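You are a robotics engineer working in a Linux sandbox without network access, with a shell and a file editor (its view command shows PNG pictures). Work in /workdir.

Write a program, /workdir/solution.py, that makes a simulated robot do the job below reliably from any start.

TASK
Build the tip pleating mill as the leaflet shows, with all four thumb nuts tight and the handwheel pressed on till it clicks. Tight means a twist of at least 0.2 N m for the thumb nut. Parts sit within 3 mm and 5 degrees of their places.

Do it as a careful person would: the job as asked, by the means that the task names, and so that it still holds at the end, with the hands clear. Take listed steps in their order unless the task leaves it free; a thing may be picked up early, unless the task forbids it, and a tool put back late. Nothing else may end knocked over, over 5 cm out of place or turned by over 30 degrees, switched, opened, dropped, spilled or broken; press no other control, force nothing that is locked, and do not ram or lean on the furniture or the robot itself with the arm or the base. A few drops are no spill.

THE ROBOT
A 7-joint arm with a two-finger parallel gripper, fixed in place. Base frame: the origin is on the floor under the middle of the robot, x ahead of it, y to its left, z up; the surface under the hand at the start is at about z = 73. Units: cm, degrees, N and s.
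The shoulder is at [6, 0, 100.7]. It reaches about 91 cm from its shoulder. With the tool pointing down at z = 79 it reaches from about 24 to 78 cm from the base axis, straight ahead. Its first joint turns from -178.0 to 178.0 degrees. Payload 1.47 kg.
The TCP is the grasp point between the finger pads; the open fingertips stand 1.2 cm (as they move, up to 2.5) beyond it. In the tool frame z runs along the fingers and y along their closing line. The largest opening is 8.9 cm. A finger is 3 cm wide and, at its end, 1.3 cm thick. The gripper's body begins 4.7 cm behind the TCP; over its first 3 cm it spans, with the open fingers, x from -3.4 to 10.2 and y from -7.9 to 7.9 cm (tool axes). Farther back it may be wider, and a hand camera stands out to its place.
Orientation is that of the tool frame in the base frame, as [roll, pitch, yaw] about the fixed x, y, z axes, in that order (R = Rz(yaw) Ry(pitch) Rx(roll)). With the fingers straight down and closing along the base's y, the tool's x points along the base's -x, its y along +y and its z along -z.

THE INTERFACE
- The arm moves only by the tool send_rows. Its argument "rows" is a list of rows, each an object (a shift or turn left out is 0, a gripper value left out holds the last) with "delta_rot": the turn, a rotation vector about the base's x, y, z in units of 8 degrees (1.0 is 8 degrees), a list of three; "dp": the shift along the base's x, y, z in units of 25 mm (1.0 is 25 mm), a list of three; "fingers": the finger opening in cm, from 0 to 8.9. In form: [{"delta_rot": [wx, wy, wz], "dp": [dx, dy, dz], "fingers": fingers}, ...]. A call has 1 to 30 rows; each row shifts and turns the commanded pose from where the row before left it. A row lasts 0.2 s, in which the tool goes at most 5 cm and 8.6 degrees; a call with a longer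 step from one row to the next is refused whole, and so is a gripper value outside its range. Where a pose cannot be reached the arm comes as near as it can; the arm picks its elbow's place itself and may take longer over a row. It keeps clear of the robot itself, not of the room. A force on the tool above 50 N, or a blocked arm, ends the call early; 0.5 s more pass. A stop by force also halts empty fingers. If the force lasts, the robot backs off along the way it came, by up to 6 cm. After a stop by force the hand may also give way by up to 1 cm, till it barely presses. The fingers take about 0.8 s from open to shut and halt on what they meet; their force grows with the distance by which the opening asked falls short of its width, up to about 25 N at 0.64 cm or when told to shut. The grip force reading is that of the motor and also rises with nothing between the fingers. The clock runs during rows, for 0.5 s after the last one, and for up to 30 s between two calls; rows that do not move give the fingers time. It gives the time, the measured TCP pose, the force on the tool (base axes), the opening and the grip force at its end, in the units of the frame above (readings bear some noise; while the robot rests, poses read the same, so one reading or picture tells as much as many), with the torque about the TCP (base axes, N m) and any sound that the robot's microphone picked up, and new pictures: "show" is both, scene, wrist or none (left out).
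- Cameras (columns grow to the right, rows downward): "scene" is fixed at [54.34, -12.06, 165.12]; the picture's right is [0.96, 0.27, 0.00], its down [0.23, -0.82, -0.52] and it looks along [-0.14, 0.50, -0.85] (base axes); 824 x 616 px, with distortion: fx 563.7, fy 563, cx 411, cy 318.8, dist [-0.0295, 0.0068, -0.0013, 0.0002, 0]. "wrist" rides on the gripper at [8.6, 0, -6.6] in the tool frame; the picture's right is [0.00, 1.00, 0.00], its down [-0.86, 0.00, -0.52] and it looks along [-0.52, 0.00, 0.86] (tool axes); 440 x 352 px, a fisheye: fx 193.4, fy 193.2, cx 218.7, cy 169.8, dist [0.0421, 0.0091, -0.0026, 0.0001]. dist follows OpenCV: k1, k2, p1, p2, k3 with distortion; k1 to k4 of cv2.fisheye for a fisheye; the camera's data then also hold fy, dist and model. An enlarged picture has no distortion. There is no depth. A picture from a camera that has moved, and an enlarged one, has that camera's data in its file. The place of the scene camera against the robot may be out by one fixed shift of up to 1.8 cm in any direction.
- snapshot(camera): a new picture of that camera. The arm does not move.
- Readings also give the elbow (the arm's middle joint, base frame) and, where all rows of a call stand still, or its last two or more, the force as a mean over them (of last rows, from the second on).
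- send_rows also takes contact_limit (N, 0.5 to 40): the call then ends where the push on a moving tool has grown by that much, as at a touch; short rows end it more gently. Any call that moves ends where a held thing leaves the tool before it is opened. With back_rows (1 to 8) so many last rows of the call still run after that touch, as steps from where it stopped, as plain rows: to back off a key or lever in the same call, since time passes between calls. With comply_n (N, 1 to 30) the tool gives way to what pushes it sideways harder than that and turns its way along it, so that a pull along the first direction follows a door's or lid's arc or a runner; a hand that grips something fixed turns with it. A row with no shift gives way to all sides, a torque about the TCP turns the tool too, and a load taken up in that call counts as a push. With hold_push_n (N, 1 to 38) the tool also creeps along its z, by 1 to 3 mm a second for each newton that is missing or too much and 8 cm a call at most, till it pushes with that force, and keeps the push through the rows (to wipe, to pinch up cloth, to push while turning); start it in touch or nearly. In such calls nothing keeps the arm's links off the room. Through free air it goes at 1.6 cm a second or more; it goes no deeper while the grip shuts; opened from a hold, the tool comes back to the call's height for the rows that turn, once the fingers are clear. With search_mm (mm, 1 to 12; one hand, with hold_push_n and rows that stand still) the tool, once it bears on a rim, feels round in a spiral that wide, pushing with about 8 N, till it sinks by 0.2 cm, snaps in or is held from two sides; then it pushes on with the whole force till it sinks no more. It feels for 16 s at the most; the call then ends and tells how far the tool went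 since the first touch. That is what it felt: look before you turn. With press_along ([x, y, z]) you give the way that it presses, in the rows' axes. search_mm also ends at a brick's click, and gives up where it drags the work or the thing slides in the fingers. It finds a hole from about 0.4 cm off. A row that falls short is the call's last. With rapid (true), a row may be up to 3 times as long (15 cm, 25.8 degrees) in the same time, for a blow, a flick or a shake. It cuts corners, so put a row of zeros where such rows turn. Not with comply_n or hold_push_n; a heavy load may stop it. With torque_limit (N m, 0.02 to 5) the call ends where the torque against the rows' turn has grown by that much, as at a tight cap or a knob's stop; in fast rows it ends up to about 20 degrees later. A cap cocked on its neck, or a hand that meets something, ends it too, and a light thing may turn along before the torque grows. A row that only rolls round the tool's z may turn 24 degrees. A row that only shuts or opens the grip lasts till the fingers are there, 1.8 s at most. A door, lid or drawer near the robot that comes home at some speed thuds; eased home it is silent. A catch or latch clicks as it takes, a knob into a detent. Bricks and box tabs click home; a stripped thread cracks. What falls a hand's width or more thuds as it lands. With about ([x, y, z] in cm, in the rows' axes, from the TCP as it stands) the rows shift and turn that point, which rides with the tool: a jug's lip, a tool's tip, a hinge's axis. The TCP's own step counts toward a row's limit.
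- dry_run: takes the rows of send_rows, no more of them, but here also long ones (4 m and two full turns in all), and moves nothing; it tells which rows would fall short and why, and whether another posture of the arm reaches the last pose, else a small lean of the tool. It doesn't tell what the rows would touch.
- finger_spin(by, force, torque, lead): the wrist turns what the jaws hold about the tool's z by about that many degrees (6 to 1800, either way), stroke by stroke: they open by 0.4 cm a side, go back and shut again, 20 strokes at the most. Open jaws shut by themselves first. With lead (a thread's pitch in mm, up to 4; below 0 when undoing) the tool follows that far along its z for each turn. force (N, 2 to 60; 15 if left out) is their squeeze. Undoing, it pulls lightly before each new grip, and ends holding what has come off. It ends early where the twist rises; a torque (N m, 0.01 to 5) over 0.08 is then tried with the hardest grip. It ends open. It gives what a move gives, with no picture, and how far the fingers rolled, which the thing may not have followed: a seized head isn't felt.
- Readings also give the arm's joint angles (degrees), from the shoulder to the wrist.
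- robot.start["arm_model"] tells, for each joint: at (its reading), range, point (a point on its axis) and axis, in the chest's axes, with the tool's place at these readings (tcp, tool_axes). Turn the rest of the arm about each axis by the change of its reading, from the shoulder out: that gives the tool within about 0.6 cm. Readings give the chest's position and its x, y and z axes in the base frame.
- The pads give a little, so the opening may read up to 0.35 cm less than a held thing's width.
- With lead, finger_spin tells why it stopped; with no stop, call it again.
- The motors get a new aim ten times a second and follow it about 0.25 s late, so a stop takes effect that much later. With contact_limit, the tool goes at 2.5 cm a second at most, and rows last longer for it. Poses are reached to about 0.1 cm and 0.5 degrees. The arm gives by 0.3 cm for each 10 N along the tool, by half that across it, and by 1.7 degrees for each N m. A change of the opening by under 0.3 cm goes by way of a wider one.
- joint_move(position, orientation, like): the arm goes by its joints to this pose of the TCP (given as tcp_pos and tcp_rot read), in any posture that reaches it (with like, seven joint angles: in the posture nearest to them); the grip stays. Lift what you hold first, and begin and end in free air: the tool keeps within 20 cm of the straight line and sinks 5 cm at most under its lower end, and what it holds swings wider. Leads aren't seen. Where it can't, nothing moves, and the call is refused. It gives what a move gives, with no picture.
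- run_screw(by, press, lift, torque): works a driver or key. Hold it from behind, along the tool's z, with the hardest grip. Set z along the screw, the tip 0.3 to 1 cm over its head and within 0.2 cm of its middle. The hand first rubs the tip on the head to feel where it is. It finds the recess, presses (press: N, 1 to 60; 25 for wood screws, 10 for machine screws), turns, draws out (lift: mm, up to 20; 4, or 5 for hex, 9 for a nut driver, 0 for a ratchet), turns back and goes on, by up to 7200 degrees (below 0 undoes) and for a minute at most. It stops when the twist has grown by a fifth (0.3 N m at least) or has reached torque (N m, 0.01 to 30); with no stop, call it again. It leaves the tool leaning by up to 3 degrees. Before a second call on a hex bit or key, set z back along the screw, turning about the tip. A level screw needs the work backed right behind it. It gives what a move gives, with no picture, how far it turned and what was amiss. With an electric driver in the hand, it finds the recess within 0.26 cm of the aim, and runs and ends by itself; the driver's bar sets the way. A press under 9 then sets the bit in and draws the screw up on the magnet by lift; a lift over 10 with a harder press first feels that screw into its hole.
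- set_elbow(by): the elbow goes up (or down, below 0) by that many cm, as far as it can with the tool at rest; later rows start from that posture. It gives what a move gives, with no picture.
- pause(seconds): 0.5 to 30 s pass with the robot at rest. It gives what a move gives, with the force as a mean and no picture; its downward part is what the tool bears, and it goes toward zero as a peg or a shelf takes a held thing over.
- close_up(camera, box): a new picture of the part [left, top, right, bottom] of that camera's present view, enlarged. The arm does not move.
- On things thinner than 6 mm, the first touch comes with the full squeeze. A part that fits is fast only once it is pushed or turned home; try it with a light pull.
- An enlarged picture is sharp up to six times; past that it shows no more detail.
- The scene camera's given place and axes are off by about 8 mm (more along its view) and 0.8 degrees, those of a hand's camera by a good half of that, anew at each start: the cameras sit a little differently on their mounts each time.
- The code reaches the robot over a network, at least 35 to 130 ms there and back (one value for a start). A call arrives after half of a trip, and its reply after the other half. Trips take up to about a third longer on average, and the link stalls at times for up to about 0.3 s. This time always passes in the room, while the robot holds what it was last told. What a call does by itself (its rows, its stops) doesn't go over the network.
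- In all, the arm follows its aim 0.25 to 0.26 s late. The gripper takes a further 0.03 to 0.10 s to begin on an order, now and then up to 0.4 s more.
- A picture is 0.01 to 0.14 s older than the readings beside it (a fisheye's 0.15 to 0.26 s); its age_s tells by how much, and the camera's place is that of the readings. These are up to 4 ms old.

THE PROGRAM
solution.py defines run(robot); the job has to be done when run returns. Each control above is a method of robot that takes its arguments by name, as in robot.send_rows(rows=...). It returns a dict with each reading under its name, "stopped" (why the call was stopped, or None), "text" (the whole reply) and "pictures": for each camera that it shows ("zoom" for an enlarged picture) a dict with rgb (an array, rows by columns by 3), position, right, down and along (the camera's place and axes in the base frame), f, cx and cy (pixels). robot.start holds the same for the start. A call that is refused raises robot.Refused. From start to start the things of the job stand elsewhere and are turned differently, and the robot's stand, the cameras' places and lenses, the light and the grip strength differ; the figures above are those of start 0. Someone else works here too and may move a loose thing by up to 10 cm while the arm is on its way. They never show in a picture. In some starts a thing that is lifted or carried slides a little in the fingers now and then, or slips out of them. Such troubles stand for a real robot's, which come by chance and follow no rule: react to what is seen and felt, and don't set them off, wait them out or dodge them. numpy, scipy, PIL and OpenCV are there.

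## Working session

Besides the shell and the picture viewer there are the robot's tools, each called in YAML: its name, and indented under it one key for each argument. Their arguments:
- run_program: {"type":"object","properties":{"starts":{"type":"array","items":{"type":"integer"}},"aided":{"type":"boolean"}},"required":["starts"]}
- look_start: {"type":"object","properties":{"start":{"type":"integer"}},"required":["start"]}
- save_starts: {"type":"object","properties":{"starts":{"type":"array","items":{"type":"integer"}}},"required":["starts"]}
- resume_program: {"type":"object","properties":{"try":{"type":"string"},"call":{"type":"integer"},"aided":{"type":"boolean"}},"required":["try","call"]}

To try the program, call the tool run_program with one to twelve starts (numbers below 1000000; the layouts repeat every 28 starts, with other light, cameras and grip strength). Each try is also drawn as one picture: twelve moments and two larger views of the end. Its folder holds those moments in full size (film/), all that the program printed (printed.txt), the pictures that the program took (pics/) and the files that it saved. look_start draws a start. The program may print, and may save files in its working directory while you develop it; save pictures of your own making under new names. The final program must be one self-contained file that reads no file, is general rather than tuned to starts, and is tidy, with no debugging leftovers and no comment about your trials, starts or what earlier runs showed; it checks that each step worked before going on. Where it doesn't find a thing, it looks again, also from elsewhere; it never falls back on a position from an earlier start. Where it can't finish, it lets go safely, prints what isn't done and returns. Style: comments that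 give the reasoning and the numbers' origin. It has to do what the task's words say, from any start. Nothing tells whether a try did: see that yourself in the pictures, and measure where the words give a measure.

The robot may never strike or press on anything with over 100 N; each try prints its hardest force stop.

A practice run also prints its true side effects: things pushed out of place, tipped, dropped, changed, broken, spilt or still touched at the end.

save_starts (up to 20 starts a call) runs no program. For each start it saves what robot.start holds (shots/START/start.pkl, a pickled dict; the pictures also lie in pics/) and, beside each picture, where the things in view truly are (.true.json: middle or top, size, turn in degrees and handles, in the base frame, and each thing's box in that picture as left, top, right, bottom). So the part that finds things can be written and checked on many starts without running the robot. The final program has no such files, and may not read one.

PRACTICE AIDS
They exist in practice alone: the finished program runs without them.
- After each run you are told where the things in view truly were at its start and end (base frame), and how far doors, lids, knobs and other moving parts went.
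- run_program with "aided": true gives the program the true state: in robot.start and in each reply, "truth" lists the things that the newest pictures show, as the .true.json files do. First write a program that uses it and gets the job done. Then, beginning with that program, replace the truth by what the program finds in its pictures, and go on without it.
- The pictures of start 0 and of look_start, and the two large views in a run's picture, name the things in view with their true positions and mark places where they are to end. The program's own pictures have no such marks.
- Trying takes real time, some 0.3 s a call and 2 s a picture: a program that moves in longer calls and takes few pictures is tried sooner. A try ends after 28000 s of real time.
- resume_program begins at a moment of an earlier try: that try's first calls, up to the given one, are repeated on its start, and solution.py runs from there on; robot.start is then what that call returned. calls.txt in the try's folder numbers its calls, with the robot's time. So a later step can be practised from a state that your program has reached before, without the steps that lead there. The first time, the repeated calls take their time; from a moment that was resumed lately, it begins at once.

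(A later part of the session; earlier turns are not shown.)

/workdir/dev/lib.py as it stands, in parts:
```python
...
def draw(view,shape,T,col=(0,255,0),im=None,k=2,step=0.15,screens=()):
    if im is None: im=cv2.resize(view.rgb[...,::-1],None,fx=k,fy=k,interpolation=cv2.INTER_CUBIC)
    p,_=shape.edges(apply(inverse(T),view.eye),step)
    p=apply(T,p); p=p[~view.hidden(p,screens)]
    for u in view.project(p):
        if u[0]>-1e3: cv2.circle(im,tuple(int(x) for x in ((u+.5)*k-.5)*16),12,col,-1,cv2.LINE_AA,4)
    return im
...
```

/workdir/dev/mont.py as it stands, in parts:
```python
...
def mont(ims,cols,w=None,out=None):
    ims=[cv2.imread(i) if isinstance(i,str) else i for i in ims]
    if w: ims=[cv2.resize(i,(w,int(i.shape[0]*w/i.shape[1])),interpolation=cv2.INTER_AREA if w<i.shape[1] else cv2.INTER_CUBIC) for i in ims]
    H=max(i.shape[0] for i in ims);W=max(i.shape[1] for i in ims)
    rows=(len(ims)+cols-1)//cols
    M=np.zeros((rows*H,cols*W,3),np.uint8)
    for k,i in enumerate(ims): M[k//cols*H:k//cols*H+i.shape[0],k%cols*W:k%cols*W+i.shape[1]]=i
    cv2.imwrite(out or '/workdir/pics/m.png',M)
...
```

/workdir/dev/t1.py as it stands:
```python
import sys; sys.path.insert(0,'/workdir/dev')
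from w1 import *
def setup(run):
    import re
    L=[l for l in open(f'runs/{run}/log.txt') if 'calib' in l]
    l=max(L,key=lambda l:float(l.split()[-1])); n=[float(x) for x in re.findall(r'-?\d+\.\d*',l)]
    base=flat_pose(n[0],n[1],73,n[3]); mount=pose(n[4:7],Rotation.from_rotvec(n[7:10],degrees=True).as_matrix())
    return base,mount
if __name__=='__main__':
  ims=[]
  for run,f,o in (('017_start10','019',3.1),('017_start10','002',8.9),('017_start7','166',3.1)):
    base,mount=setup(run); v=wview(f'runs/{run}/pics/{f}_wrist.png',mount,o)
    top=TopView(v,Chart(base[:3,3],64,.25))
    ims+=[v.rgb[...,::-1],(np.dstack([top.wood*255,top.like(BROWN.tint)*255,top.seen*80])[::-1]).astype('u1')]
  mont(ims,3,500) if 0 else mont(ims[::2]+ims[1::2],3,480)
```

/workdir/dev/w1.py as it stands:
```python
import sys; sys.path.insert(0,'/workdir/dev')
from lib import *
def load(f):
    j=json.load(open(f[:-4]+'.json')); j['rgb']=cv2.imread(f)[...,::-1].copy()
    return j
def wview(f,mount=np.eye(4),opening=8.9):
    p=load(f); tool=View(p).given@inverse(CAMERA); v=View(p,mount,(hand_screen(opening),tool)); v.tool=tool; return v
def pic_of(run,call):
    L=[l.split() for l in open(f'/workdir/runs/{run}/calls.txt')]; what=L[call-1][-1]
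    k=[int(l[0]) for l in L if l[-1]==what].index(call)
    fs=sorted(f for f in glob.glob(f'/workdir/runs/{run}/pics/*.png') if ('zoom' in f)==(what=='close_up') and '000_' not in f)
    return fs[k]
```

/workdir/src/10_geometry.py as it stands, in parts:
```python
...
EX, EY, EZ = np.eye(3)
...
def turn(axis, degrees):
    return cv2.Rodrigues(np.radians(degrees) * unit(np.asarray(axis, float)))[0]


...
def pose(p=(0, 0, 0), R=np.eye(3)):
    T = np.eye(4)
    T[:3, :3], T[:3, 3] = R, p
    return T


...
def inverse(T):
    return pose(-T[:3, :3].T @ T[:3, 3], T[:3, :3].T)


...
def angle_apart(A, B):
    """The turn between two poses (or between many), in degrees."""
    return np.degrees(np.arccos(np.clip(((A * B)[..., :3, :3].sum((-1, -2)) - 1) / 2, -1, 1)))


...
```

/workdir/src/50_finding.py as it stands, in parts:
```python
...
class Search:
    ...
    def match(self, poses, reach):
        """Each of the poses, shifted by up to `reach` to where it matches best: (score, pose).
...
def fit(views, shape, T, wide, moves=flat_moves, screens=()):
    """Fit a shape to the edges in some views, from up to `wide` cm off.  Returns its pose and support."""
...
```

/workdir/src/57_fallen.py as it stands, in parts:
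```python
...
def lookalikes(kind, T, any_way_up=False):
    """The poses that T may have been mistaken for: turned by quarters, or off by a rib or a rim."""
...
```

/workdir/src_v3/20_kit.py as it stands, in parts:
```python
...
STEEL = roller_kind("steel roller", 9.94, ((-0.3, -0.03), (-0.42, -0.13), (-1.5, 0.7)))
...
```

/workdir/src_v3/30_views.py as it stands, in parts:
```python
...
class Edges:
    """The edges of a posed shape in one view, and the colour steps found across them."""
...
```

run_program:
  starts: [56,57,58,59,60,61]
  aided: true

```text
start 56: the program ran to its end; ended at 778 s after 372 calls; force stops 0; side effects: none; picture: runs/022_start56/film.png
truly, at the start (base frame, cm): brown bearing block middle [49.5, 57.5, 73.7], turned 106.0 degrees; brown bearing block middle [56.1, 51.3, 73.7], turned -105.0 degrees; white bearing block middle [25.1, 51.5, 74.5], turned 160.0 degrees; white bearing block middle [27.3, 72.7, 74.5], turned 93.0 degrees; blue bearing block middle [36.6, 72.5, 74.0], turned 137.0 degrees; blue bearing block middle [34.2, 47.0, 74.0], turned 177.0 degrees; steel roller middle [63.2, 33.9, 75.3], turned 42.0 degrees; brass roller middle [66.6, 39.1, 75.3], turned 42.0 degrees; feed guide middle [62.6, 16.7, 74.0], turned 91.0 degrees; catch tray middle [40.2, 61.5, 74.5], turned -168.0 degrees; handwheel middle [74.3, 29.4, 76.3], turned -138.0 degrees; thumb nut middle [63.2, 5.7, 73.7], turned -123.0 degrees; thumb nut middle [46.6, 19.7, 73.7], turned 138.0 degrees; thumb nut middle [33.2, 30.6, 73.7], turned -10.0 degrees; thumb nut middle [49.7, 28.1, 73.7], turned 35.0 degrees; roller board middle [66.8, 34.6, 73.6], turned -48.0 degrees
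truly, at the end (base frame, cm): brown bearing block middle [39.9, 43.6, 77.3], turned -45.0 degrees; brown bearing block middle [47.8, 35.7, 77.3], turned -45.0 degrees; white bearing block middle [39.9, 43.6, 79.6], turned 135.0 degrees; white bearing block middle [47.8, 35.7, 79.6], turned 135.0 degrees; blue bearing block middle [47.8, 35.7, 82.1], turned 135.0 degrees; blue bearing block middle [39.8, 43.6, 82.1], turned 135.0 degrees; steel roller middle [44.9, 38.7, 78.1], turned -135.0 degrees; brass roller middle [43.9, 39.6, 81.1], turned -135.0 degrees; feed guide middle [39.5, 35.2, 80.0], turned -45.0 degrees; catch tray middle [49.0, 44.7, 75.7], turned 134.0 degrees; handwheel middle [50.6, 32.9, 78.1], turned -135.0 degrees; thumb nut middle [45.8, 33.7, 84.4], turned -111.0 degrees; thumb nut middle [37.9, 41.6, 84.4], turned -170.0 degrees; thumb nut middle [42.2, 45.5, 84.7], turned -21.0 degrees; thumb nut middle [49.8, 37.6, 84.4], turned 30.0 degrees
[304] SLIP catch tray [-0.01  7.78 17.27] o 0.02
[308] survey wrist +catch[-0.  7.] missing - 1.5s
[317] make_out catch tray sup 0.71 4 [0.  7.2 1.2] rest 0 tilt 0 true-est [0.   0.01 0.  ] tilt 0
[342] SLIP feed guide [11.93 -7.08 18.38] o 0.0
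[346] survey wrist +feed [12. -6.] missing - 1.1s
[355] make_out feed guide sup 0.60 4 [12.3 -6.1  0. ] rest 0 tilt 0 true-est [-0.02  0.04 -0.04] tilt 0
[359] STEP OUT [-0.5  -0.87  0.  ]
[362] HOLD UNSEEN feed guide sup 0.27/0.27 d [-0.1   0.01  0.04] rot 0.0
steps 15 calls 372 real 1050 cpu 139

start 57: the program ran to its end; ended at 632 s after 302 calls; force stops 0; side effects: none; picture: runs/022_start57/film.png
truly, at the start (base frame, cm): brown bearing block middle [58.1, 48.0, 73.7], turned -137.0 degrees; brown bearing block middle [50.4, 22.8, 73.7], turned -104.0 degrees; white bearing block middle [61.0, 33.4, 74.5], turned 91.0 degrees; white bearing block middle [44.7, 34.5, 74.5], turned -95.0 degrees; blue bearing block middle [61.8, 23.3, 74.0], turned 158.0 degrees; blue bearing block middle [30.3, 28.7, 74.0], turned -30.0 degrees; steel roller middle [50.8, -11.7, 75.3], turned 4.0 degrees; brass roller middle [56.7, -9.8, 75.3], turned 4.0 degrees; feed guide middle [39.8, -16.9, 74.0], turned 38.0 degrees; catch tray middle [39.7, 19.9, 74.5], turned 67.0 degrees; handwheel middle [56.7, -22.1, 76.3], turned -176.0 degrees; thumb nut middle [35.1, -8.3, 73.7], turned 92.0 degrees; thumb nut middle [70.1, -29.6, 73.7], turned -73.0 degrees; thumb nut middle [63.9, -29.3, 73.7], turned 31.0 degrees; thumb nut middle [63.4, 2.2, 73.7], turned 162.0 degrees
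truly, at the end (base frame, cm): brown bearing block middle [44.0, 1.4, 77.3], turned -90.0 degrees; brown bearing block middle [44.0, 12.7, 77.3], turned -90.0 degrees; white bearing block middle [44.0, 1.4, 79.6], turned 90.0 degrees; white bearing block middle [44.0, 12.7, 79.6], turned -90.0 degrees; blue bearing block middle [44.0, 12.6, 82.1], turned 90.0 degrees; blue bearing block middle [44.0, 1.4, 82.1], turned -90.0 degrees; steel roller middle [44.0, 5.6, 78.1], turned 0.0 degrees; brass roller middle [44.0, 7.1, 81.1], turned 0.0 degrees; feed guide middle [37.8, 7.0, 80.0], turned -90.0 degrees; catch tray middle [51.2, 7.0, 75.7], turned -90.0 degrees; handwheel middle [44.0, -2.5, 78.1], turned 180.0 degrees; thumb nut middle [46.8, 1.4, 84.4], turned 56.0 degrees; thumb nut middle [41.2, 1.4, 84.4], turned -85.0 degrees; thumb nut middle [41.2, 12.6, 84.4], turned 33.0 degrees; thumb nut middle [46.8, 12.6, 84.4], turned 152.0 degrees; roller board middle [54.0, -13.4, 73.6], turned -86.0 degrees
[166] survey wrist missing ['blue block', 'thumb nut', 'thumb nut'] 0.8s
[166] make_out blue block sup 0.71 4 [5.6 0.  8.1] rest 0 tilt 0 true-est [ 0.02 -0.04  0.03] tilt 0
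[168] survey wrist +thumb[36. 20.] +thumb[37. 26.] missing - 0.6s
[172] survey wrist -thumb[36. 20.] missing ['thumb nut'] 0.6s
[185] survey wrist +thumb[36. 20.] missing - 0.4s
[272] SLIP feed guide [24.94 -4.37  6.06] o 0.0
[276] survey wrist +feed [24. -4.] missing - 1.0s
[285] make_out feed guide sup 0.64 4 [23.8 -3.8  0. ] rest 0 tilt 0 true-est [ 0.08 -0.04 -0.04] tilt 0
steps 15 calls 302 real 828 cpu 101

start 58: the program ran to its end; ended at 1112 s after 521 calls; force stops 0; side effects: none; picture: runs/022_start58/film.png
truly, at the start (base frame, cm): brown bearing block middle [56.0, 10.2, 73.7], turned 109.0 degrees; brown bearing block middle [69.0, 11.0, 73.7], turned 107.0 degrees; white bearing block middle [72.9, -2.0, 74.5], turned -176.0 degrees; white bearing block middle [63.6, 28.6, 74.5], turned -104.0 degrees; blue bearing block middle [44.1, 18.4, 74.0], turned 40.0 degrees; blue bearing block middle [41.6, 29.6, 74.0], turned 98.0 degrees; steel roller middle [61.7, -21.6, 75.3], turned 1.0 degrees; brass roller middle [67.7, -20.0, 75.3], turned 0.0 degrees; feed guide middle [54.2, -47.3, 74.0], turned 86.0 degrees; catch tray middle [54.8, 40.8, 74.5], turned 130.0 degrees; handwheel middle [67.0, -32.4, 76.3], turned -180.0 degrees; thumb nut middle [47.8, 8.9, 73.7], turned 116.0 degrees; thumb nut middle [81.9, -29.8, 73.7], turned -44.0 degrees; thumb nut middle [66.7, -7.0, 73.7], turned -26.0 degrees; thumb nut middle [42.1, -41.9, 73.7], turned 173.0 degrees
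truly, at the end (base frame, cm): brown bearing block middle [54.0, 2.6, 77.3], turned 90.0 degrees; brown bearing block middle [54.0, -8.7, 77.3], turned 90.0 degrees; white bearing block middle [54.0, 2.6, 79.6], turned 90.0 degrees; white bearing block middle [53.9, -8.6, 79.6], turned -90.0 degrees; blue bearing block middle [54.0, 2.6, 82.1], turned 90.0 degrees; blue bearing block middle [54.0, -8.6, 82.1], turned 90.0 degrees; steel roller middle [54.0, -4.4, 78.1], turned 0.0 degrees; brass roller middle [54.0, -3.1, 81.1], turned 0.0 degrees; feed guide middle [47.7, -3.0, 80.0], turned -91.0 degrees; catch tray middle [61.3, -3.1, 75.7], turned 90.0 degrees; handwheel middle [54.0, -12.5, 78.1], turned 180.0 degrees; thumb nut middle [56.8, 2.6, 84.4], turned 2.0 degrees; thumb nut middle [51.2, 2.6, 84.4], turned -54.0 degrees; thumb nut middle [56.8, -8.6, 84.4], turned -30.0 degrees; thumb nut middle [51.2, -8.6, 84.4], turned 175.0 degrees
[325] examine thumb nut False
[354] make_out thumb nut sup 0.60 4 [-16.6  -4.5   1.2] rest 1 tilt 0 true-est [0.06 0.06 0.05] tilt 90
[354] examine thumb nut False
[381] make_out thumb nut sup 0.67 4 [-16.9  -4.5   0. ] rest 0 tilt 0 true-est [-0.01  0.07 -0.05] tilt 0
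[381] examine thumb nut False
[491] SLIP feed guide [27.94 -1.79 10.29] o 0.0
[495] survey wrist +feed [27. -4.] missing - 1.2s
[504] make_out feed guide sup 0.60 4 [27.3 -3.6  0. ] rest 0 tilt 0 true-est [ 0.09  0.03 -0.03] tilt 0
steps 15 calls 521 real 1393 cpu 243

start 59: the program ran to its end; ended at 1568 s after 726 calls; force stops 0; side effects: mill nut on the floor; picture: runs/022_start59/film.png
truly, at the start (base frame, cm): brown bearing block middle [13.0, 53.0, 73.7], turned 159.0 degrees; brown bearing block middle [22.7, 66.7, 73.7], turned 30.0 degrees; white bearing block middle [18.4, 45.3, 74.5], turned -154.0 degrees; white bearing block middle [35.6, 77.7, 74.5], turned 23.0 degrees; blue bearing block middle [7.2, 64.5, 74.0], turned -29.0 degrees; blue bearing block middle [34.7, 57.8, 74.0], turned -104.0 degrees; steel roller middle [55.9, 32.1, 75.3], turned 61.0 degrees; brass roller middle [57.3, 38.1, 75.3], turned 61.0 degrees; feed guide middle [56.2, 15.1, 74.0], turned -141.0 degrees; catch tray middle [46.9, 53.2, 74.5], turned 37.0 degrees; handwheel middle [67.9, 31.4, 76.3], turned -119.0 degrees; thumb nut middle [32.7, 50.4, 73.7], turned 30.0 degrees; thumb nut middle [27.5, 29.0, 73.7], turned -71.0 degrees; thumb nut middle [78.4, 23.8, 73.7], turned -178.0 degrees; thumb nut middle [39.8, 28.6, 73.7], turned -133.0 degrees; roller board middle [59.1, 33.9, 73.6], turned -29.0 degrees
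truly, at the end (base frame, cm): brown bearing block middle [32.8, 43.6, 77.3], turned -45.0 degrees; brown bearing block middle [40.8, 35.6, 77.3], turned -45.0 degrees; white bearing block middle [32.7, 43.6, 79.6], turned 135.0 degrees; white bearing block middle [40.7, 35.6, 79.6], turned -45.0 degrees; blue bearing block middle [40.7, 35.6, 82.1], turned -45.0 degrees; blue bearing block middle [32.8, 43.5, 82.1], turned -45.0 degrees; steel roller middle [37.9, 38.5, 78.1], turned 45.0 degrees; brass roller middle [36.8, 39.5, 81.1], turned -135.0 degrees; feed guide middle [32.4, 35.2, 80.0], turned -46.0 degrees; catch tray middle [41.8, 44.6, 75.7], turned 135.0 degrees; handwheel middle [43.6, 32.8, 78.1], turned 45.0 degrees; thumb nut middle [30.8, 41.6, 84.4], turned 9.0 degrees; thumb nut middle [38.7, 33.7, 84.4], turned 134.0 degrees; thumb nut middle [42.7, 37.6, 84.4], turned -140.0 degrees
[614] survey wrist +handw[25. 13.] missing - 0.8s
[623] make_out handwheel sup 0.48 4 [25.2 12.9  3.2] rest 0 tilt 0 true-est [-0.05  0.06  0.06] tilt 90
[651] SLIP catch tray [-2.82 16.09  7.11] o 0.02
[655] survey wrist +catch[-2. 16.] missing - 1.5s
[665] make_out catch tray sup 0.69 4 [-2.4 16.2  0. ] rest 0 tilt 0 true-est [ 0.03  0.07 -0.  ] tilt 0
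[695] SLIP feed guide [28.28 -3.    6.95] o 0.0
[699] survey wrist +feed [29. -4.] missing - 1.2s
[708] make_out feed guide sup 0.60 4 [29.2 -4.2  0. ] rest 0 tilt 0 true-est [-0.04  0.06 -0.04] tilt 0
steps 15 calls 726 real 1943 cpu 419

start 60: the program ran to its end; ended at 1576 s after 758 calls; force stops 0; side effects: mill nut on the floor; mill nut on the floor; picture: runs/022_start60/film.png
truly, at the start (base frame, cm): brown bearing block middle [24.5, 66.6, 73.7], turned -46.0 degrees; brown bearing block middle [59.3, 53.2, 73.7], turned 57.0 degrees; white bearing block middle [35.7, 51.2, 74.5], turned 128.0 degrees; white bearing block middle [40.7, 64.3, 74.5], turned 138.0 degrees; blue bearing block middle [33.7, 57.0, 74.0], turned 148.0 degrees; blue bearing block middle [27.7, 37.9, 74.0], turned -157.0 degrees; steel roller middle [62.2, 29.9, 75.3], turned 42.0 degrees; brass roller middle [65.7, 35.1, 75.3], turned 42.0 degrees; feed guide middle [82.2, 13.5, 74.0], turned -153.0 degrees; catch tray middle [23.2, 47.8, 74.5], turned 118.0 degrees; handwheel middle [73.3, 25.4, 76.3], turned -138.0 degrees; thumb nut middle [57.1, 6.3, 73.7], turned -49.0 degrees; thumb nut middle [37.0, 27.0, 73.7], turned -127.0 degrees; thumb nut middle [44.8, 21.2, 73.7], turned -104.0 degrees; thumb nut middle [52.1, 30.1, 73.7], turned -131.0 degrees
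truly, at the end (base frame, cm): brown bearing block middle [47.8, 35.6, 77.3], turned -45.0 degrees; brown bearing block middle [39.9, 43.6, 77.3], turned -45.0 degrees; white bearing block middle [39.9, 43.6, 79.6], turned 135.0 degrees; white bearing block middle [47.8, 35.7, 79.6], turned 135.0 degrees; blue bearing block middle [47.8, 35.6, 82.1], turned 135.0 degrees; blue bearing block middle [39.9, 43.5, 82.1], turned 134.0 degrees; steel roller middle [44.9, 38.5, 78.1], turned 45.0 degrees; brass roller middle [43.9, 39.6, 81.1], turned 45.0 degrees; feed guide middle [82.2, 13.5, 74.0], turned -153.0 degrees; catch tray middle [23.2, 47.8, 74.5], turned 118.0 degrees; handwheel middle [73.3, 25.3, 76.3], turned -138.0 degrees; thumb nut middle [41.9, 45.5, 84.4], turned -133.0 degrees
Not done: a thumb nut would not go into its place. Still to fit: thumb nut, thumb nut, thumb nut, handwheel, catch tray, feed guide
[740] make_out thumb nut sup 0.27 none
[743] survey wrist missing ['thumb nut', 'thumb nut'] 0.3s
[747] survey wrist -thumb[58. 10.] missing ['thumb nut', 'thumb nut', 'thumb nut'] 0.3s
[750] survey wrist missing ['thumb nut', 'thumb nut', 'thumb nut'] 0.3s
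[753] survey wrist missing ['thumb nut', 'thumb nut', 'thumb nut'] 0.4s
[756] survey wrist missing ['thumb nut', 'thumb nut', 'thumb nut'] 0.4s
[756] make_out thumb nut sup 0.27 none
[756] examine thumb nut False
steps 9 calls 758 real 1933 cpu 480

start 61: the program ran to its end; ended at 658 s after 318 calls; force stops 0; side effects: none; picture: runs/022_start61/film.png
truly, at the start (base frame, cm): brown bearing block middle [27.4, 25.3, 73.7], turned -90.0 degrees; brown bearing block middle [26.5, 34.5, 73.7], turned 120.0 degrees; white bearing block middle [36.7, 45.7, 74.5], turned 17.0 degrees; white bearing block middle [48.5, 45.3, 74.5], turned 74.0 degrees; blue bearing block middle [39.2, 59.1, 74.0], turned 163.0 degrees; blue bearing block middle [56.8, 38.2, 74.0], turned -83.0 degrees; steel roller middle [57.9, 6.6, 75.3], turned 40.0 degrees; brass roller middle [61.5, 11.7, 75.3], turned 40.0 degrees; feed guide middle [87.2, 17.9, 74.0], turned 164.0 degrees; catch tray middle [16.2, 40.3, 74.5], turned 81.0 degrees; handwheel middle [68.9, 1.7, 76.3], turned -140.0 degrees; thumb nut middle [51.1, -1.8, 73.7], turned -38.0 degrees; thumb nut middle [67.6, -10.5, 73.7], turned -78.0 degrees; thumb nut middle [63.8, 28.4, 73.7], turned 145.0 degrees; thumb nut middle [39.5, 30.3, 73.7], turned 30.0 degrees; roller board middle [61.6, 7.1, 73.6], turned -50.0 degrees
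truly, at the end (base frame, cm): brown bearing block middle [43.4, 25.9, 77.3], turned -45.0 degrees; brown bearing block middle [51.4, 18.0, 77.3], turned 135.0 degrees; white bearing block middle [51.3, 18.0, 79.6], turned -45.0 degrees; white bearing block middle [43.4, 25.9, 79.6], turned 135.0 degrees; blue bearing block middle [51.3, 17.9, 82.1], turned 135.0 degrees; blue bearing block middle [43.4, 25.9, 82.1], turned -45.0 degrees; steel roller middle [48.4, 21.0, 78.1], turned 45.0 degrees; brass roller middle [47.3, 21.9, 81.1], turned 45.0 degrees; feed guide middle [43.0, 17.5, 80.0], turned -45.0 degrees; catch tray middle [52.4, 27.1, 75.7], turned -45.0 degrees; handwheel middle [54.1, 15.3, 78.1], turned -135.0 degrees; thumb nut middle [41.4, 23.9, 84.4], turned -61.0 degrees; thumb nut middle [49.4, 16.0, 84.4], turned -82.0 degrees; thumb nut middle [53.3, 20.0, 84.4], turned 92.0 degrees; thumb nut middle [45.4, 27.9, 84.4], turned 26.0 degrees; roller board middle [61.5, 7.1, 73.6], turned -50.0 degrees
[118] make_out white block sup 0.72 4 [-19.7  16.6   0.9] rest 1 tilt 0 true-est [0.07 0.03 0.01] tilt 90
[146] make_out white block sup 0.69 4 [-19.5  14.7   3. ] rest 0 tilt 0 true-est [0.08 0.04 0.  ] tilt 0
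[146] examine white block False
[155] hold white block SLID sup 0.45/0.79 d [ 0.01 -0.    0.42] rot 0.1 true-est [0.07 0.07 0.01] tilt 0
[169] hold brass roller SLID sup 0.65/0.66 d [ 0.02 -0.    0.27] rot 0.0 true-est [ 0.06 -0.08  0.09] tilt 90
[217] survey wrist feed [34. 27.]>[31. 25.] missing - 0.5s
[230] survey wrist thumb[40. -8.]>[37. -9.] missing - 0.3s
[285] felt catch tray ['ch: [0.01, 0.1, -0.57]'] stopped in row 5: it sank and bears agai
steps 15 calls 318 real 864 cpu 103
```

```bash
cd /workdir; for s in 56 57; do echo == $s; grep -E '!!|TRUE' runs/022_start$s/log.txt | cut -c1-175; done
```

```text
== 56
[12 21s] !! survey wrist steel[18. 11.]>[16. 10.] brass[18. 17.]>[16. 16.] handw[30. 16.]>[28. 14.] feed [31. -2.]>[29. -3.] missing - 0.9s
[66 145s] !! survey wrist missing ['steel roller'] 1.1s
[69 150s] !! survey wrist missing ['steel roller'] 1.0s
[72 155s] !! survey wrist missing ['steel roller'] 1.1s
[75 160s] !! survey wrist missing ['steel roller'] 1.6s
[75 160s] !! make_out steel roller sup 0.44 none
[75 160s] !! confirm steel roller False 4 sup 0.44 [ 0.06  0.06 -0.  ] true-est [-2.11  2.17  0.  ] tilt 90
[77 178s] !! survey wrist missing ['steel roller'] 1.4s
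[78 178s] !! survey scene missing ['steel roller'] 0.9s
[80 185s] !! survey wrist missing ['steel roller'] 1.2s
[82 190s] !! survey wrist missing ['steel roller'] 1.0s
[85 195s] !! survey wrist missing ['steel roller'] 1.0s
[88 200s] !! survey wrist missing ['steel roller'] 1.0s
[91 204s] !! survey wrist missing ['steel roller'] 1.1s
[94 209s] !! survey wrist missing ['steel roller'] 1.1s
[94 209s] !! make_out steel roller sup 0.46 4 [0.1 0.1 5.1] rest 0 tilt 1 true-est [ 0.01 -0.03  0.04] tilt 90
[177 401s] !! felt blue block [' [-0.08, -0.04, -0.09]'] 
[187 416s] !! take blue block False o 3.12 J7 27/23 off [ 0.29 -0.11  6.34]
[202 437s] !! make_out blue block sup 0.66 4 [-28.4  18.2   0. ] rest 0 tilt 0 true-est [-0.02 -0.03 -0.  ] tilt 0
[202 437s] !! examine blue block False
[224 486s] !! HOLD UNSEEN thumb nut sup 0.27/0.37 d [ 2.88 -0.16 -1.75] rot 23.8
[224 486s] !! grip thumb nut SLID sup 0.27/0.37 d [ 2.88 -0.16 -1.75] rot 23.8 true-est [-0.71 -1.17  0.05] tilt 1
[227 491s] !! hold thumb nut SLID sup 0.42/0.50 d [-0.99  0.07  0.64] rot 0.3 true-est [ 0.02 -0.12  0.69] tilt 24
[245 524s] !! felt thumb nut [' [-0.11, -0.09, -0.67]'] stopped in row 5: it sank and bears agai
[263 556s] !! survey wrist thumb[ 40. -10.]>[ 38. -10.] missing - 0.3s
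[304 631s]   TRUE [([0.0, 7.2, 2.7], 0)]
[304 631s] !! SLIP catch tray [-0.01  7.78 17.27] o 0.02
[308 637s] !! survey wrist +catch[-0.  7.] missing - 1.5s
[317 650s] !! make_out catch tray sup 0.71 4 [0.  7.2 1.2] rest 0 tilt 0 true-est [0.   0.01 0.  ] tilt 0
[342 710s]   TRUE [([12.3, -6.1, 1.0], 0)]
[342 710s] !! SLIP feed guide [11.93 -7.08 18.38] o 0.0
[346 715s] !! survey wrist +feed [12. -6.] missing - 1.1s
[355 729s] !! make_out feed guide sup 0.60 4 [12.3 -6.1  0. ] rest 0 tilt 0 true-est [-0.02  0.04 -0.04] tilt 0
[359 747s] !! STEP OUT [-0.5  -0.87  0.  ]
[362 754s] !! HOLD UNSEEN feed guide sup 0.27/0.27 d [-0.1   0.01  0.04] rot 0.0
== 57
[13 24s] !! survey scene 14 missing ['steel roller'] 4.0s
[13 24s] !! survey wrist +steel[17.  7.] missing - 1.2s
[15 38s] !! survey wrist brown[-40.  14.]>[-41.  14.] missing - 0.8s
[55 114s]   TRUE [([16.1, 6.7, 2.3], 90)]
[55 114s] !! SLIP steel roller [14.58  5.71 14.34] o 0.0
[59 119s] !! survey wrist thumb[36. 21.]>[ 12. -20.] -thumb[37. 27.] missing ['steel roller', 'thumb nut'] 1.1s
[62 124s] !! survey wrist -thumb[ 12. -20.] missing ['steel roller', 'thumb nut', 'thumb nut'] 0.9s
[65 129s] !! survey wrist +steel[15.  6.] +thumb[36. 20.] +thumb[37. 26.] missing - 1.1s
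[68 134s] !! survey wrist -thumb[36. 20.] -thumb[37. 26.] missing ['thumb nut', 'thumb nut'] 0.6s
[68 134s] !! make_out steel roller sup 0.60 4 [14.5  6.6  2.2] rest 0 tilt 0 true-est [-0.02 -0.08  0.05] tilt 90
[70 149s] !! survey wrist missing ['thumb nut', 'thumb nut'] 0.6s
[84 179s] !! survey wrist missing ['thumb nut', 'thumb nut'] 0.7s
[98 206s] !! survey wrist missing ['thumb nut', 'thumb nut'] 0.6s
[114 237s] !! survey wrist missing ['thumb nut', 'thumb nut'] 0.4s
[129 270s] !! survey wrist missing ['thumb nut', 'thumb nut'] 0.5s
[143 295s] !! survey wrist missing ['thumb nut', 'thumb nut'] 0.4s
[153 311s]   TRUE [([-5.6, 0.1, 9.1], 0), ([5.6, 0.0, 9.1], 0)]
[153 311s] !! SLIP blue block [ 5.77 -0.14 16.93] o 0.0
[157 316s] !! survey wrist +blue [6. 6.] missing ['thumb nut', 'thumb nut'] 1.0s
[160 320s] !! survey wrist missing ['thumb nut', 'thumb nut'] 0.6s
[163 325s] !! survey wrist -blue [6. 6.] missing ['blue block', 'thumb nut', 'thumb nut'] 0.7s
[166 330s] !! survey wrist missing ['blue block', 'thumb nut', 'thumb nut'] 0.8s
[166 330s] !! make_out blue block sup 0.71 4 [5.6 0.  8.1] rest 0 tilt 0 true-est [ 0.02 -0.04  0.03] tilt 0
[168 342s] !! survey wrist +thumb[36. 20.] +thumb[37. 26.] missing - 0.6s
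[172 358s] !! survey wrist -thumb[36. 20.] missing ['thumb nut'] 0.6s
[185 382s] !! survey wrist +thumb[36. 20.] missing - 0.4s
[272 561s]   TRUE [([23.8, -3.7, 1.0], 0)]
[272 561s] !! SLIP feed guide [24.94 -4.37  6.06] o 0.0
[276 565s] !! survey wrist +feed [24. -4.] missing - 1.0s
[285 579s] !! make_out feed guide sup 0.64 4 [23.8 -3.8  0. ] rest 0 tilt 0 true-est [ 0.08 -0.04 -0.04] tilt 0
```

```bash
cd /workdir; for s in 58 59; do echo == $s; grep -E '!!|TRUE' runs/022_start$s/log.txt | grep -v "survey .* missing \[" | cut -c1-175; done
```

```text
== 58
[39 80s]   TRUE [([-5.6, 0.1, 4.3], 0), ([-19.3, 10.3, 0.7], 0)]
[39 80s] !! SLIP brown block [-19.34   9.45   5.82] o 0.02
[43 86s] !! survey wrist +brown[-19.  10.] missing - 1.0s
[52 100s] !! make_out brown block sup 0.59 4 [-19.3  10.3   0. ] rest 0 tilt 0 true-est [ 0.02  0.05 -0.05] tilt 0
[94 200s] !! felt white block ['h: [-0.11, 0.0, -6.16]'] stopped in row 5: it sank and bears agai
[138 277s]   TRUE [([-5.6, -0.0, 9.1], 0), ([-32.5, -12.6, 1.0], 0)]
[138 277s] !! SLIP blue block [-5.58 -0.06 18.37] o 0.01
[142 283s] !! survey wrist +blue [-8.  1.] missing - 1.0s
[151 297s] !! make_out blue block sup 0.65 4 [-5.6 -0.   8.1] rest 0 tilt 0 true-est [ 0.03  0.01 -0.04] tilt 0
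[177 350s]   TRUE [([-15.1, 0.8, 0.7], 180), ([26.5, 28.1, 0.7], 0), ([3.9, 12.8, 0.7], 0), ([38.9, -11.6, 0.7], 0)]
[177 350s] !! SLIP thumb nut [-6.74  0.93 18.42] o 0.0
[181 354s] !! survey wrist +thumb[-15.   1.] missing - 1.0s
[190 367s] !! make_out thumb nut sup 0.59 4 [-15.    0.8   1.5] rest 2 tilt 0 true-est [-0.01  0.02 -0.05] tilt 180
[219 445s] !! make_out thumb nut sup 0.57 4 [-17.1  -0.3   1.3] rest 1 tilt 0 true-est [-0.04  0.02  0.04] tilt 90
[219 445s] !! examine thumb nut False
[246 507s] !! make_out thumb nut sup 0.69 4 [-17.2  -0.2   0. ] rest 0 tilt 0 true-est [ 0.03  0.04 -0.05] tilt 0
[246 507s] !! examine thumb nut False
[255 536s]   TRUE [([-14.9, -3.4, 0.7], 180), ([26.5, 28.1, 0.7], 0), ([3.9, 12.8, 0.7], 0), ([38.9, -11.6, 0.7], 0)]
[255 536s] !! SLIP thumb nut [-5.63  2.79 18.32] o 0.01
[259 540s] !! survey wrist +thumb[-15.  -3.] missing - 0.9s
[268 553s] !! make_out thumb nut sup 0.64 4 [-14.9  -3.3   1.5] rest 2 tilt 0 true-est [-0.13 -0.02 -0.05] tilt 180
[297 629s] !! make_out thumb nut sup 0.55 4 [-17.   -2.7   1. ] rest 1 tilt 9 true-est [-0.25  0.03  0.19] tilt 90
[297 629s] !! examine thumb nut False
[325 692s] !! make_out thumb nut sup 0.59 4 [-17.1  -3.6   1.5] rest 2 tilt 0 true-est [ 0.02  0.01 -0.05] tilt 180
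[325 692s] !! examine thumb nut False
[354 764s] !! make_out thumb nut sup 0.60 4 [-16.6  -4.5   1.2] rest 1 tilt 0 true-est [0.06 0.06 0.05] tilt 90
[354 764s] !! examine thumb nut False
[381 825s] !! make_out thumb nut sup 0.67 4 [-16.9  -4.5   0. ] rest 0 tilt 0 true-est [-0.01  0.07 -0.05] tilt 0
[381 825s] !! examine thumb nut False
[491 1044s]   TRUE [([27.3, -3.6, 1.0], 0)]
[491 1044s] !! SLIP feed guide [27.94 -1.79 10.29] o 0.0
[495 1048s] !! survey wrist +feed [27. -4.] missing - 1.2s
[504 1061s] !! make_out feed guide sup 0.60 4 [27.3 -3.6  0. ] rest 0 tilt 0 true-est [ 0.09  0.03 -0.03] tilt 0
== 59
[25 51s]   TRUE [([-23.7, -0.1, 0.9], 90), ([-29.2, 9.1, 0.7], 0)]
[25 51s] !! SLIP brown block [-8.16 -0.91 16.81] o 0.03
[29 57s] !! survey wrist +brown[-23.   0.] missing - 1.4s
[38 72s] !! make_out brown block sup 0.52 4 [-22.8   0.1   1. ] rest 1 tilt 10 true-est [-0.26  0.08  0.06] tilt 90
[67 143s] !! make_out brown block sup 0.62 4 [-28.4  -2.    0. ] rest 0 tilt 0 true-est [ 0.03  0.03 -0.05] tilt 0
[67 143s] !! examine brown block False
[108 232s]   TRUE [([13.6, 6.1, 2.5], 86)]
[108 232s] !! SLIP steel roller [12.38  5.67 15.47] o 0.0
[112 237s] !! survey wrist +steel[12.  6.] missing - 1.2s
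[121 251s] !! make_out steel roller sup 0.52 4 [12.2  5.8  2.4] rest 0 tilt 8 true-est [-0.04  0.09  0.05] tilt 86
[147 307s]   TRUE [([-17.4, -7.7, 1.5], 0), ([-27.9, 26.0, 1.5], 0)]
[147 307s] !! SLIP white block [-15.93  -8.2    6.7 ] o 0.0
[151 313s] !! survey wrist +white[-17.  -8.] missing - 0.9s
[160 326s] !! make_out white block sup 0.66 4 [-17.3  -7.6   3. ] rest 0 tilt 0 true-est [-0.11  0.03  0.  ] tilt 0
[174 385s] !! felt white block ['h: [0.0, -0.14, -0.06]'] 
[207 442s] !! make_out white block sup 0.68 4 [-27.5   2.    3. ] rest 0 tilt 0 true-est [-0.05  0.09 -0.  ] tilt 0
[207 442s] !! examine white block False
[234 501s]   TRUE [([12.7, 13.1, 2.3], 90)]
[234 501s] !! SLIP brass roller [13.2  11.72  8.73] o 0.0
[238 505s] !! survey wrist +brass[13. 13.] missing - 0.9s
[247 519s] !! make_out brass roller sup 0.55 4 [12.8 13.   2.3] rest 0 tilt 0 true-est [-0.04  0.05  0.05] tilt 90
[263 559s] !! confirm brass roller True 2 sup 0.48 [ 0.07  0.03 -0.17] true-est [ 0.01 -0.03  0.  ] tilt 90
[330 674s]   TRUE [([-5.6, 2.8, 11.4], 0), ([-17.7, 46.7, -71.7], 90), ([40.5, 18.5, 0.7], 0), ([5.5, 2.8, 11.4], 0)]
[330 674s] !! SLIP thumb nut [-1.85 -9.7  14.35] o 0.0
[344 695s] !! make_out thumb nut sup 0.29 none
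[347 708s] !! survey scene +thumb[ 51. -10.] missing - 0.7s
[351 724s] !! examine thumb nut False
[362 747s] !! survey wrist +thumb[  4. -20.] missing - 0.8s
[371 760s] !! make_out thumb nut sup 0.00 0 [  3.9 -20.2   1.3] rest 1 tilt 0 true-est [16.97 14.55 10.14] tilt 0
[381 785s] !! survey wrist +thumb[-34. -20.] missing - 0.5s
[389 796s] !! make_out thumb nut sup 0.60 4 [ 5.7 -3.6 11.1] rest 2 tilt 24 true-est [4.33 4.42 0.95] tilt 0
[389 796s] !! examine thumb nut False
[404 852s] !! make_out thumb nut sup 0.51 4 [8.4 1.7 3.7] rest 1 tilt 6 true-est [-0.71  2.28  7.67] tilt 0
[404 852s] !! examine thumb nut False
[404 852s] !! NO PLAN False thumb nut [8.4  1.75 3.67] 0.3s
[419 886s] !! make_out thumb nut sup 0.58 4 [ 5.6  2.9 10.7] rest 0 tilt 0 true-est [-0.06  0.04 -0.05] tilt 0
[419 886s] !! examine thumb nut False
[435 918s] !! make_out thumb nut sup 0.22 none
[435 918s] !! examine thumb nut False
[454 958s] !! make_out thumb nut sup 0.38 none
[486 1026s] !! make_out thumb nut sup 0.47 4 [-5.6  2.9 12.6] rest 2 tilt 1 true-est [-0.09 -0.03 -0.43] tilt 0
[492 1088s] !! HOLD UNSEEN thumb nut sup 0.40/0.43 d [ 0.32  0.04 -0.09] rot -0.0
[514 1131s] !! make_out thumb nut sup 0.57 4 [-16.1   3.5   1.1] rest 1 tilt 5 true-est [-0.02  0.04  0.2 ] tilt 90
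[514 1131s] !! examine thumb nut False
[542 1198s] !! make_out thumb nut sup 0.65 4 [-16.7   2.6  -0.1] rest 0 tilt 5 true-est [-0.03  0.05  0.06] tilt 0
[542 1198s] !! examine thumb nut False
[571 1262s]   TRUE [([-5.7, -2.8, 11.4], 0), ([12.2, -2.2, 0.7], 0), ([5.5, 2.8, 11.4], 0)]
[571 1262s] !! SLIP thumb nut [12.04 -2.33 15.47] o 0.0
[575 1268s] !! survey wrist +thumb[12. -2.] missing - 0.9s
[584 1282s] !! make_out thumb nut sup 0.66 4 [12.3 -2.2  0. ] rest 0 tilt 0 true-est [-0.07  0.01 -0.05] tilt 0
[610 1340s]   TRUE [([25.8, 14.4, 3.3], 90)]
[610 1340s] !! SLIP handwheel [26.3  14.41  8.2 ] o 0.01
[614 1344s] !! survey wrist +handw[25. 13.] missing - 0.8s
[623 1357s] !! make_out handwheel sup 0.48 4 [25.2 12.9  3.2] rest 0 tilt 0 true-est [-0.05  0.06  0.06] tilt 90
[651 1414s]   TRUE [([-2.4, 16.2, 1.5], 0)]
[651 1414s] !! SLIP catch tray [-2.82 16.09  7.11] o 0.02
[655 1419s] !! survey wrist +catch[-2. 16.] missing - 1.5s
[665 1435s] !! make_out catch tray sup 0.69 4 [-2.4 16.2  0. ] rest 0 tilt 0 true-est [ 0.03  0.07 -0.  ] tilt 0
[695 1499s]   TRUE [([29.1, -4.2, 1.0], 0)]
[695 1499s] !! SLIP feed guide [28.28 -3.    6.95] o 0.0
[699 1503s] !! survey wrist +feed [29. -4.] missing - 1.2s
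[708 1517s] !! make_out feed guide sup 0.60 4 [29.2 -4.2  0. ] rest 0 tilt 0 true-est [-0.04  0.06 -0.04] tilt 0
```

```bash
cd /workdir; grep -n "steel" runs/022_start56/log.txt | grep -v survey | cut -c1-170 | head -8; awk -F'[][ ]' '$2>=218 && $2<=262' runs/022_start56/log.txt | cut -c1-180 | grep -v send_rows;  awk -F'[][ ]' '$2>=160 && $2<=200' runs/022_start59/log.txt | cut -c1-180 | grep -v send_rows
python - <<'EOF'
import sys; sys.path.insert(0,'/workdir/dev')
from t1 import *
import re
run='022_start56'
n=[int(re.match(r'\[(\d+)',l).group(1)) for l in open(f'runs/{run}/log.txt') if 'examine steel' in l][0]
mont([cv2.imread(pic_of(run,c)) for c in (n,224,227,362)],2,560)
EOF
```

```text
26:[46 100s] plan steel roller  [16.3  9.7  2.2] direct w3.0 lean 0 spin 100 slack 6.2 cost 1.8 (0.3s)
27:[49 105s] examine steel roller True sup 0.48 rest 0 tilt 0 moved [-2.19  2.46  0.14] true-est [ 2.08 -2.43 -0.09] tilt 90
28:[49 105s] plan steel roller  [16.1  9.7  2.4] direct w3.0 lean 0 spin 100 slack 6.2 cost 1.6 (0.3s)
29:[52 112s] grip steel roller  sup 0.48/0.49 d [-0.01 -0.01  0.  ] rot -0.0 true-est [ 2.05 -2.34 -0.09] tilt 90
30:[53 114s] take steel roller True o 2.91 J7 -94/-100 off [-0.03 -0.01  2.01]
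31:[56 122s] hold steel roller  sup 0.53/0.54 d [ 0.  0. -0.] rot -0.0 true-est [-2.18  2.23 -0.09] tilt 90
33:[58 131s] push steel roller True short 0.09 F [ 0.2 -0.4 -3.7]
38:[75 160s] !! make_out steel roller sup 0.44 none
[218 476s] confirm blue block True 1 sup 0.71 [-0.01  0.02 -0.02] true-est [-0.07  0.03  0.  ] tilt 0
[218 476s] plan thumb nut  [ -1.2 -13.9   0. ] direct w2.6 lean 0 spin 2 slack 31.5 cost 0.9 (0.3s)
[221 480s] examine thumb nut True sup 0.65 rest 0 tilt 0 moved [ 0.01 -0.05  0.  ] true-est [-0.03  0.01 -0.05] tilt 0
[221 480s] plan thumb nut  [ -1.2 -13.9   0. ] direct w2.6 lean 0 spin 3 slack 31.5 cost 0.9 (0.3s)
[224 486s] !! HOLD UNSEEN thumb nut sup 0.27/0.37 d [ 2.88 -0.16 -1.75] rot 23.8
[224 486s] !! grip thumb nut SLID sup 0.27/0.37 d [ 2.88 -0.16 -1.75] rot 23.8 true-est [-0.71 -1.17  0.05] tilt 1
[225 488s] take thumb nut True o 2.61 J7 2/-3 off [-0.05  0.08  1.98]
[227 491s] !! hold thumb nut SLID sup 0.42/0.50 d [-0.99  0.07  0.64] rot 0.3 true-est [ 0.02 -0.12  0.69] tilt 24
[229 495s] push thumb nut True short 0.14 F [1.3 1.1 4.5]
[231 498s] plan thumb nut  [12.3 -4.   0. ] direct w2.6 lean 0 spin -58 slack 20.5 cost 1.8 (1.0s)
[234 504s] examine thumb nut True sup 0.68 rest 0 tilt 0 moved [-0.08 -0.01  0.  ] true-est [-0.    0.02 -0.05] tilt 0
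[234 504s] plan thumb nut  [12.3 -4.1  0. ] direct w2.6 lean 0 spin -57 slack 20.5 cost 1.5 (0.6s)
[237 510s] grip thumb nut  sup 0.60/0.60 d [ 0.02  0.01 -0.04] rot -0.0 true-est [0.01 0.05 0.05] tilt 0
[238 512s] take thumb nut True o 2.61 J7 58/57 off [-0.08 -0.06  1.89]
[240 516s] hold thumb nut  sup 0.66/0.66 d [-0. -0.  0.] rot 0.0 true-est [-0.04  0.02 -0.06] tilt 1
[245 524s] !! felt thumb nut [' [-0.11, -0.09, -0.67]'] stopped in row 5: it sank and bears agai
[246 525s] push thumb nut True short 0.07 F [-1.6 -0.7  4.4]
[248 528s] plan thumb nut  [ 16.  -12.1   0. ] direct w2.6 lean 0 spin -32 slack 27.3 cost 1.0 (1.1s)
[251 532s] examine thumb nut True sup 0.70 rest 0 tilt 0 moved [-0.06 -0.03  0.  ] true-est [-0.01 -0.02 -0.05] tilt 0
[251 532s] plan thumb nut  [ 16.  -12.2   0. ] direct w2.6 lean 0 spin -34 slack 27.3 cost 0.9 (0.9s)
[254 538s] grip thumb nut  sup 0.57/0.58 d [-0.02 -0.   -0.05] rot 0.0 true-est [-0.    0.02  0.05] tilt 1
[255 541s] take thumb nut True o 2.58 J7 34/33 off [0.05 0.02 2.  ]
[257 544s] hold thumb nut  sup 0.72/0.72 d [-0.  0. -0.] rot -0.0 true-est [-0.04 -0.03 -0.04] tilt 1
[259 548s] push thumb nut True short 0.05 F [-0.5  0.4  0.2]
[261 551s] plan thumb nut  [40.  -9.9  0. ] direct w2.6 lean 0 spin 36 slack 13.0 cost 0.8 (0.6s)
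[160 326s] !! make_out white block sup 0.66 4 [-17.3  -7.6   3. ] rest 0 tilt 0 true-est [-0.11  0.03  0.  ] tilt 0
[160 326s] plan white block  [-17.3  -7.6   3. ] direct w1.8 lean 0 spin 34 slack 24.2 cost 2.9 (0.5s)
[163 344s] examine white block True sup 0.67 rest 0 tilt 0 moved [-0.   -0.01  0.  ] true-est [-0.1   0.04  0.  ] tilt 0
[163 344s] plan white block  [-17.3  -7.6   3. ] direct w1.8 lean 0 spin 34 slack 24.2 cost 2.1 (0.2s)
[166 350s] grip white block  sup 0.72/0.73 d [0.04 0.03 0.03] rot -0.0 true-est [-0.03  0.07  0.  ] tilt 0
[167 352s] take white block True o 1.81 J7 -46/-33 off [-0.03  0.    2.15]
[169 356s] hold white block  sup 0.77/0.77 d [-0.02  0.    0.02] rot 0.0 true-est [ 0.06  0.09 -0.02] tilt 0
[174 385s] !! felt white block ['h: [0.0, -0.14, -0.06]'] 
[175 386s] push white block True short -0.10 F [-11.2   5.3   7.2]
[178 390s] confirm white block True 1 sup 0.69 [ 0.   -0.06 -0.04] true-est [-0.05 -0.01  0.  ] tilt 0
[178 390s] plan white block  [-27.9  26.    0. ] aside[-27.   2.   0.] w7.6 lean 60 spin -71 slack 0.4 cost 16.8 (0.3s)
[180 394s]     set_elbow ['out of reach, approached as far as the arm can: row 1'] F [-0.2, 0.3, -0.1] o 8.88
[180 396s] elbow [-1.95, 28.33, 98.45] > [8.51, 28.95, 107.23] [-93.9, -66.9, 173.3, 58.8, -72.6, 46.7, 112.1] 2.1999999999999886
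[182 396s] examine white block True sup 0.66 rest 0 tilt 0 moved [-0.05 -0.02  0.  ] true-est [-0.02  0.07  0.  ] tilt 0
[182 396s] plan white block  [-27.9  26.    0. ] aside[-28.   2.   0.] w7.6 lean 60 spin -71 slack 0.4 cost 16.4 (0.3s)
[185 403s] grip white block  sup 0.71/0.72 d [-0.01  0.03  0.09] rot -0.0 true-est [ 0.08 -0.03 -0.  ] tilt 0
[186 405s] take white block True o 7.59 J7 97/71 off [-1.8   0.03  0.96]
[188 409s] hold white block  sup 0.76/0.77 d [ 0.    0.   -0.01] rot -0.0 true-est [ 0.06 -0.04 -0.05] tilt 15
[191 416s] plan white block  [-27.3   2.4   0. ] direct w1.8 lean 0 spin 13 slack 10.4 cost 2.6 (0.4s)
```

View /workdir/pics/m.png

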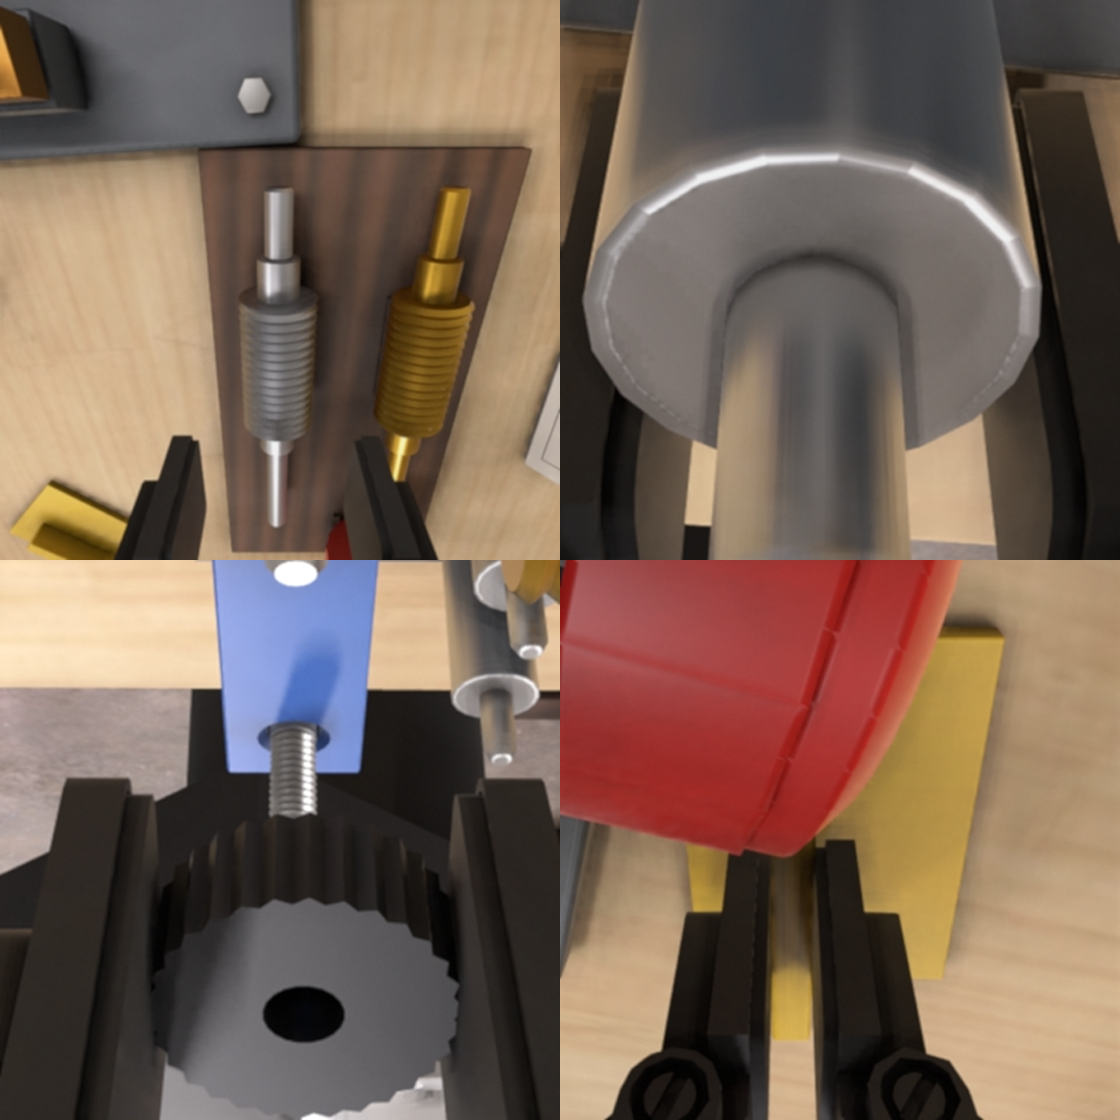

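```bash
cd /workdir; cat > dev/t7.py <<'EOF'
from t1 import *
run='022_start56'; base,mount=setup(run); v=wview(pic_of(run,49),mount,4.25)
T=pose((63.2,33.9,75.3),turn(EZ,42-90))@pose(-STEEL.shape.mid)
ims=[]
for U in lookalikes(STEEL,T):
    W,s=fit([v],STEEL.shape,U,0.3,free_height_moves); e=Edges(v,STEEL.shape,W,0.1)
    print((inverse(T)@U)[:3,3],round(angle_apart(T,U)),(inverse(T)@W)[:3,3],'%.2f n%d ev %.1f'%(s,e.share.sum(),(s-.25)*e.share.sum()))
    if len(ims)==0 or (len(ims)==1 and angle_apart(T,U)>90): ims.append(draw(v,STEEL.shape,W))
mont([i[100:,300:-200] for i in ims],2,800)
EOF
python dev/t7.py
```

```text
[0. 0. 0.] 0 [-0.047  0.148  0.027] 0.40 n143 ev 22.0
[-0.5  0.   0. ] 0 [ 0.108  0.184 -0.59 ] 0.37 n145 ev 18.1
[0.5 0.  0. ] 0 [-0.048  0.147  0.03 ] 0.40 n143 ev 22.0
[-1.  0.  0.] 0 [-1.407  0.074  0.239] 0.28 n146 ev 4.9
[1. 0. 0.] 0 [ 1.769  0.126 -2.011] 0.30 n143 ev 7.4
[0. 0. 0.] 180 [-0.077  0.071  0.085] 0.47 n144 ev 31.9
[0.5 0.  0. ] 180 [-0.075  0.071  0.083] 0.43 n144 ev 26.6
[-0.5  0.   0. ] 180 [-0.076  0.071  0.076] 0.39 n144 ev 20.3
[1. 0. 0.] 180 [0.782 0.065 0.011] 0.33 n143 ev 11.6
[-1.  0.  0.] 180 [-0.845  0.075  0.045] 0.33 n146 ev 12.1
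```

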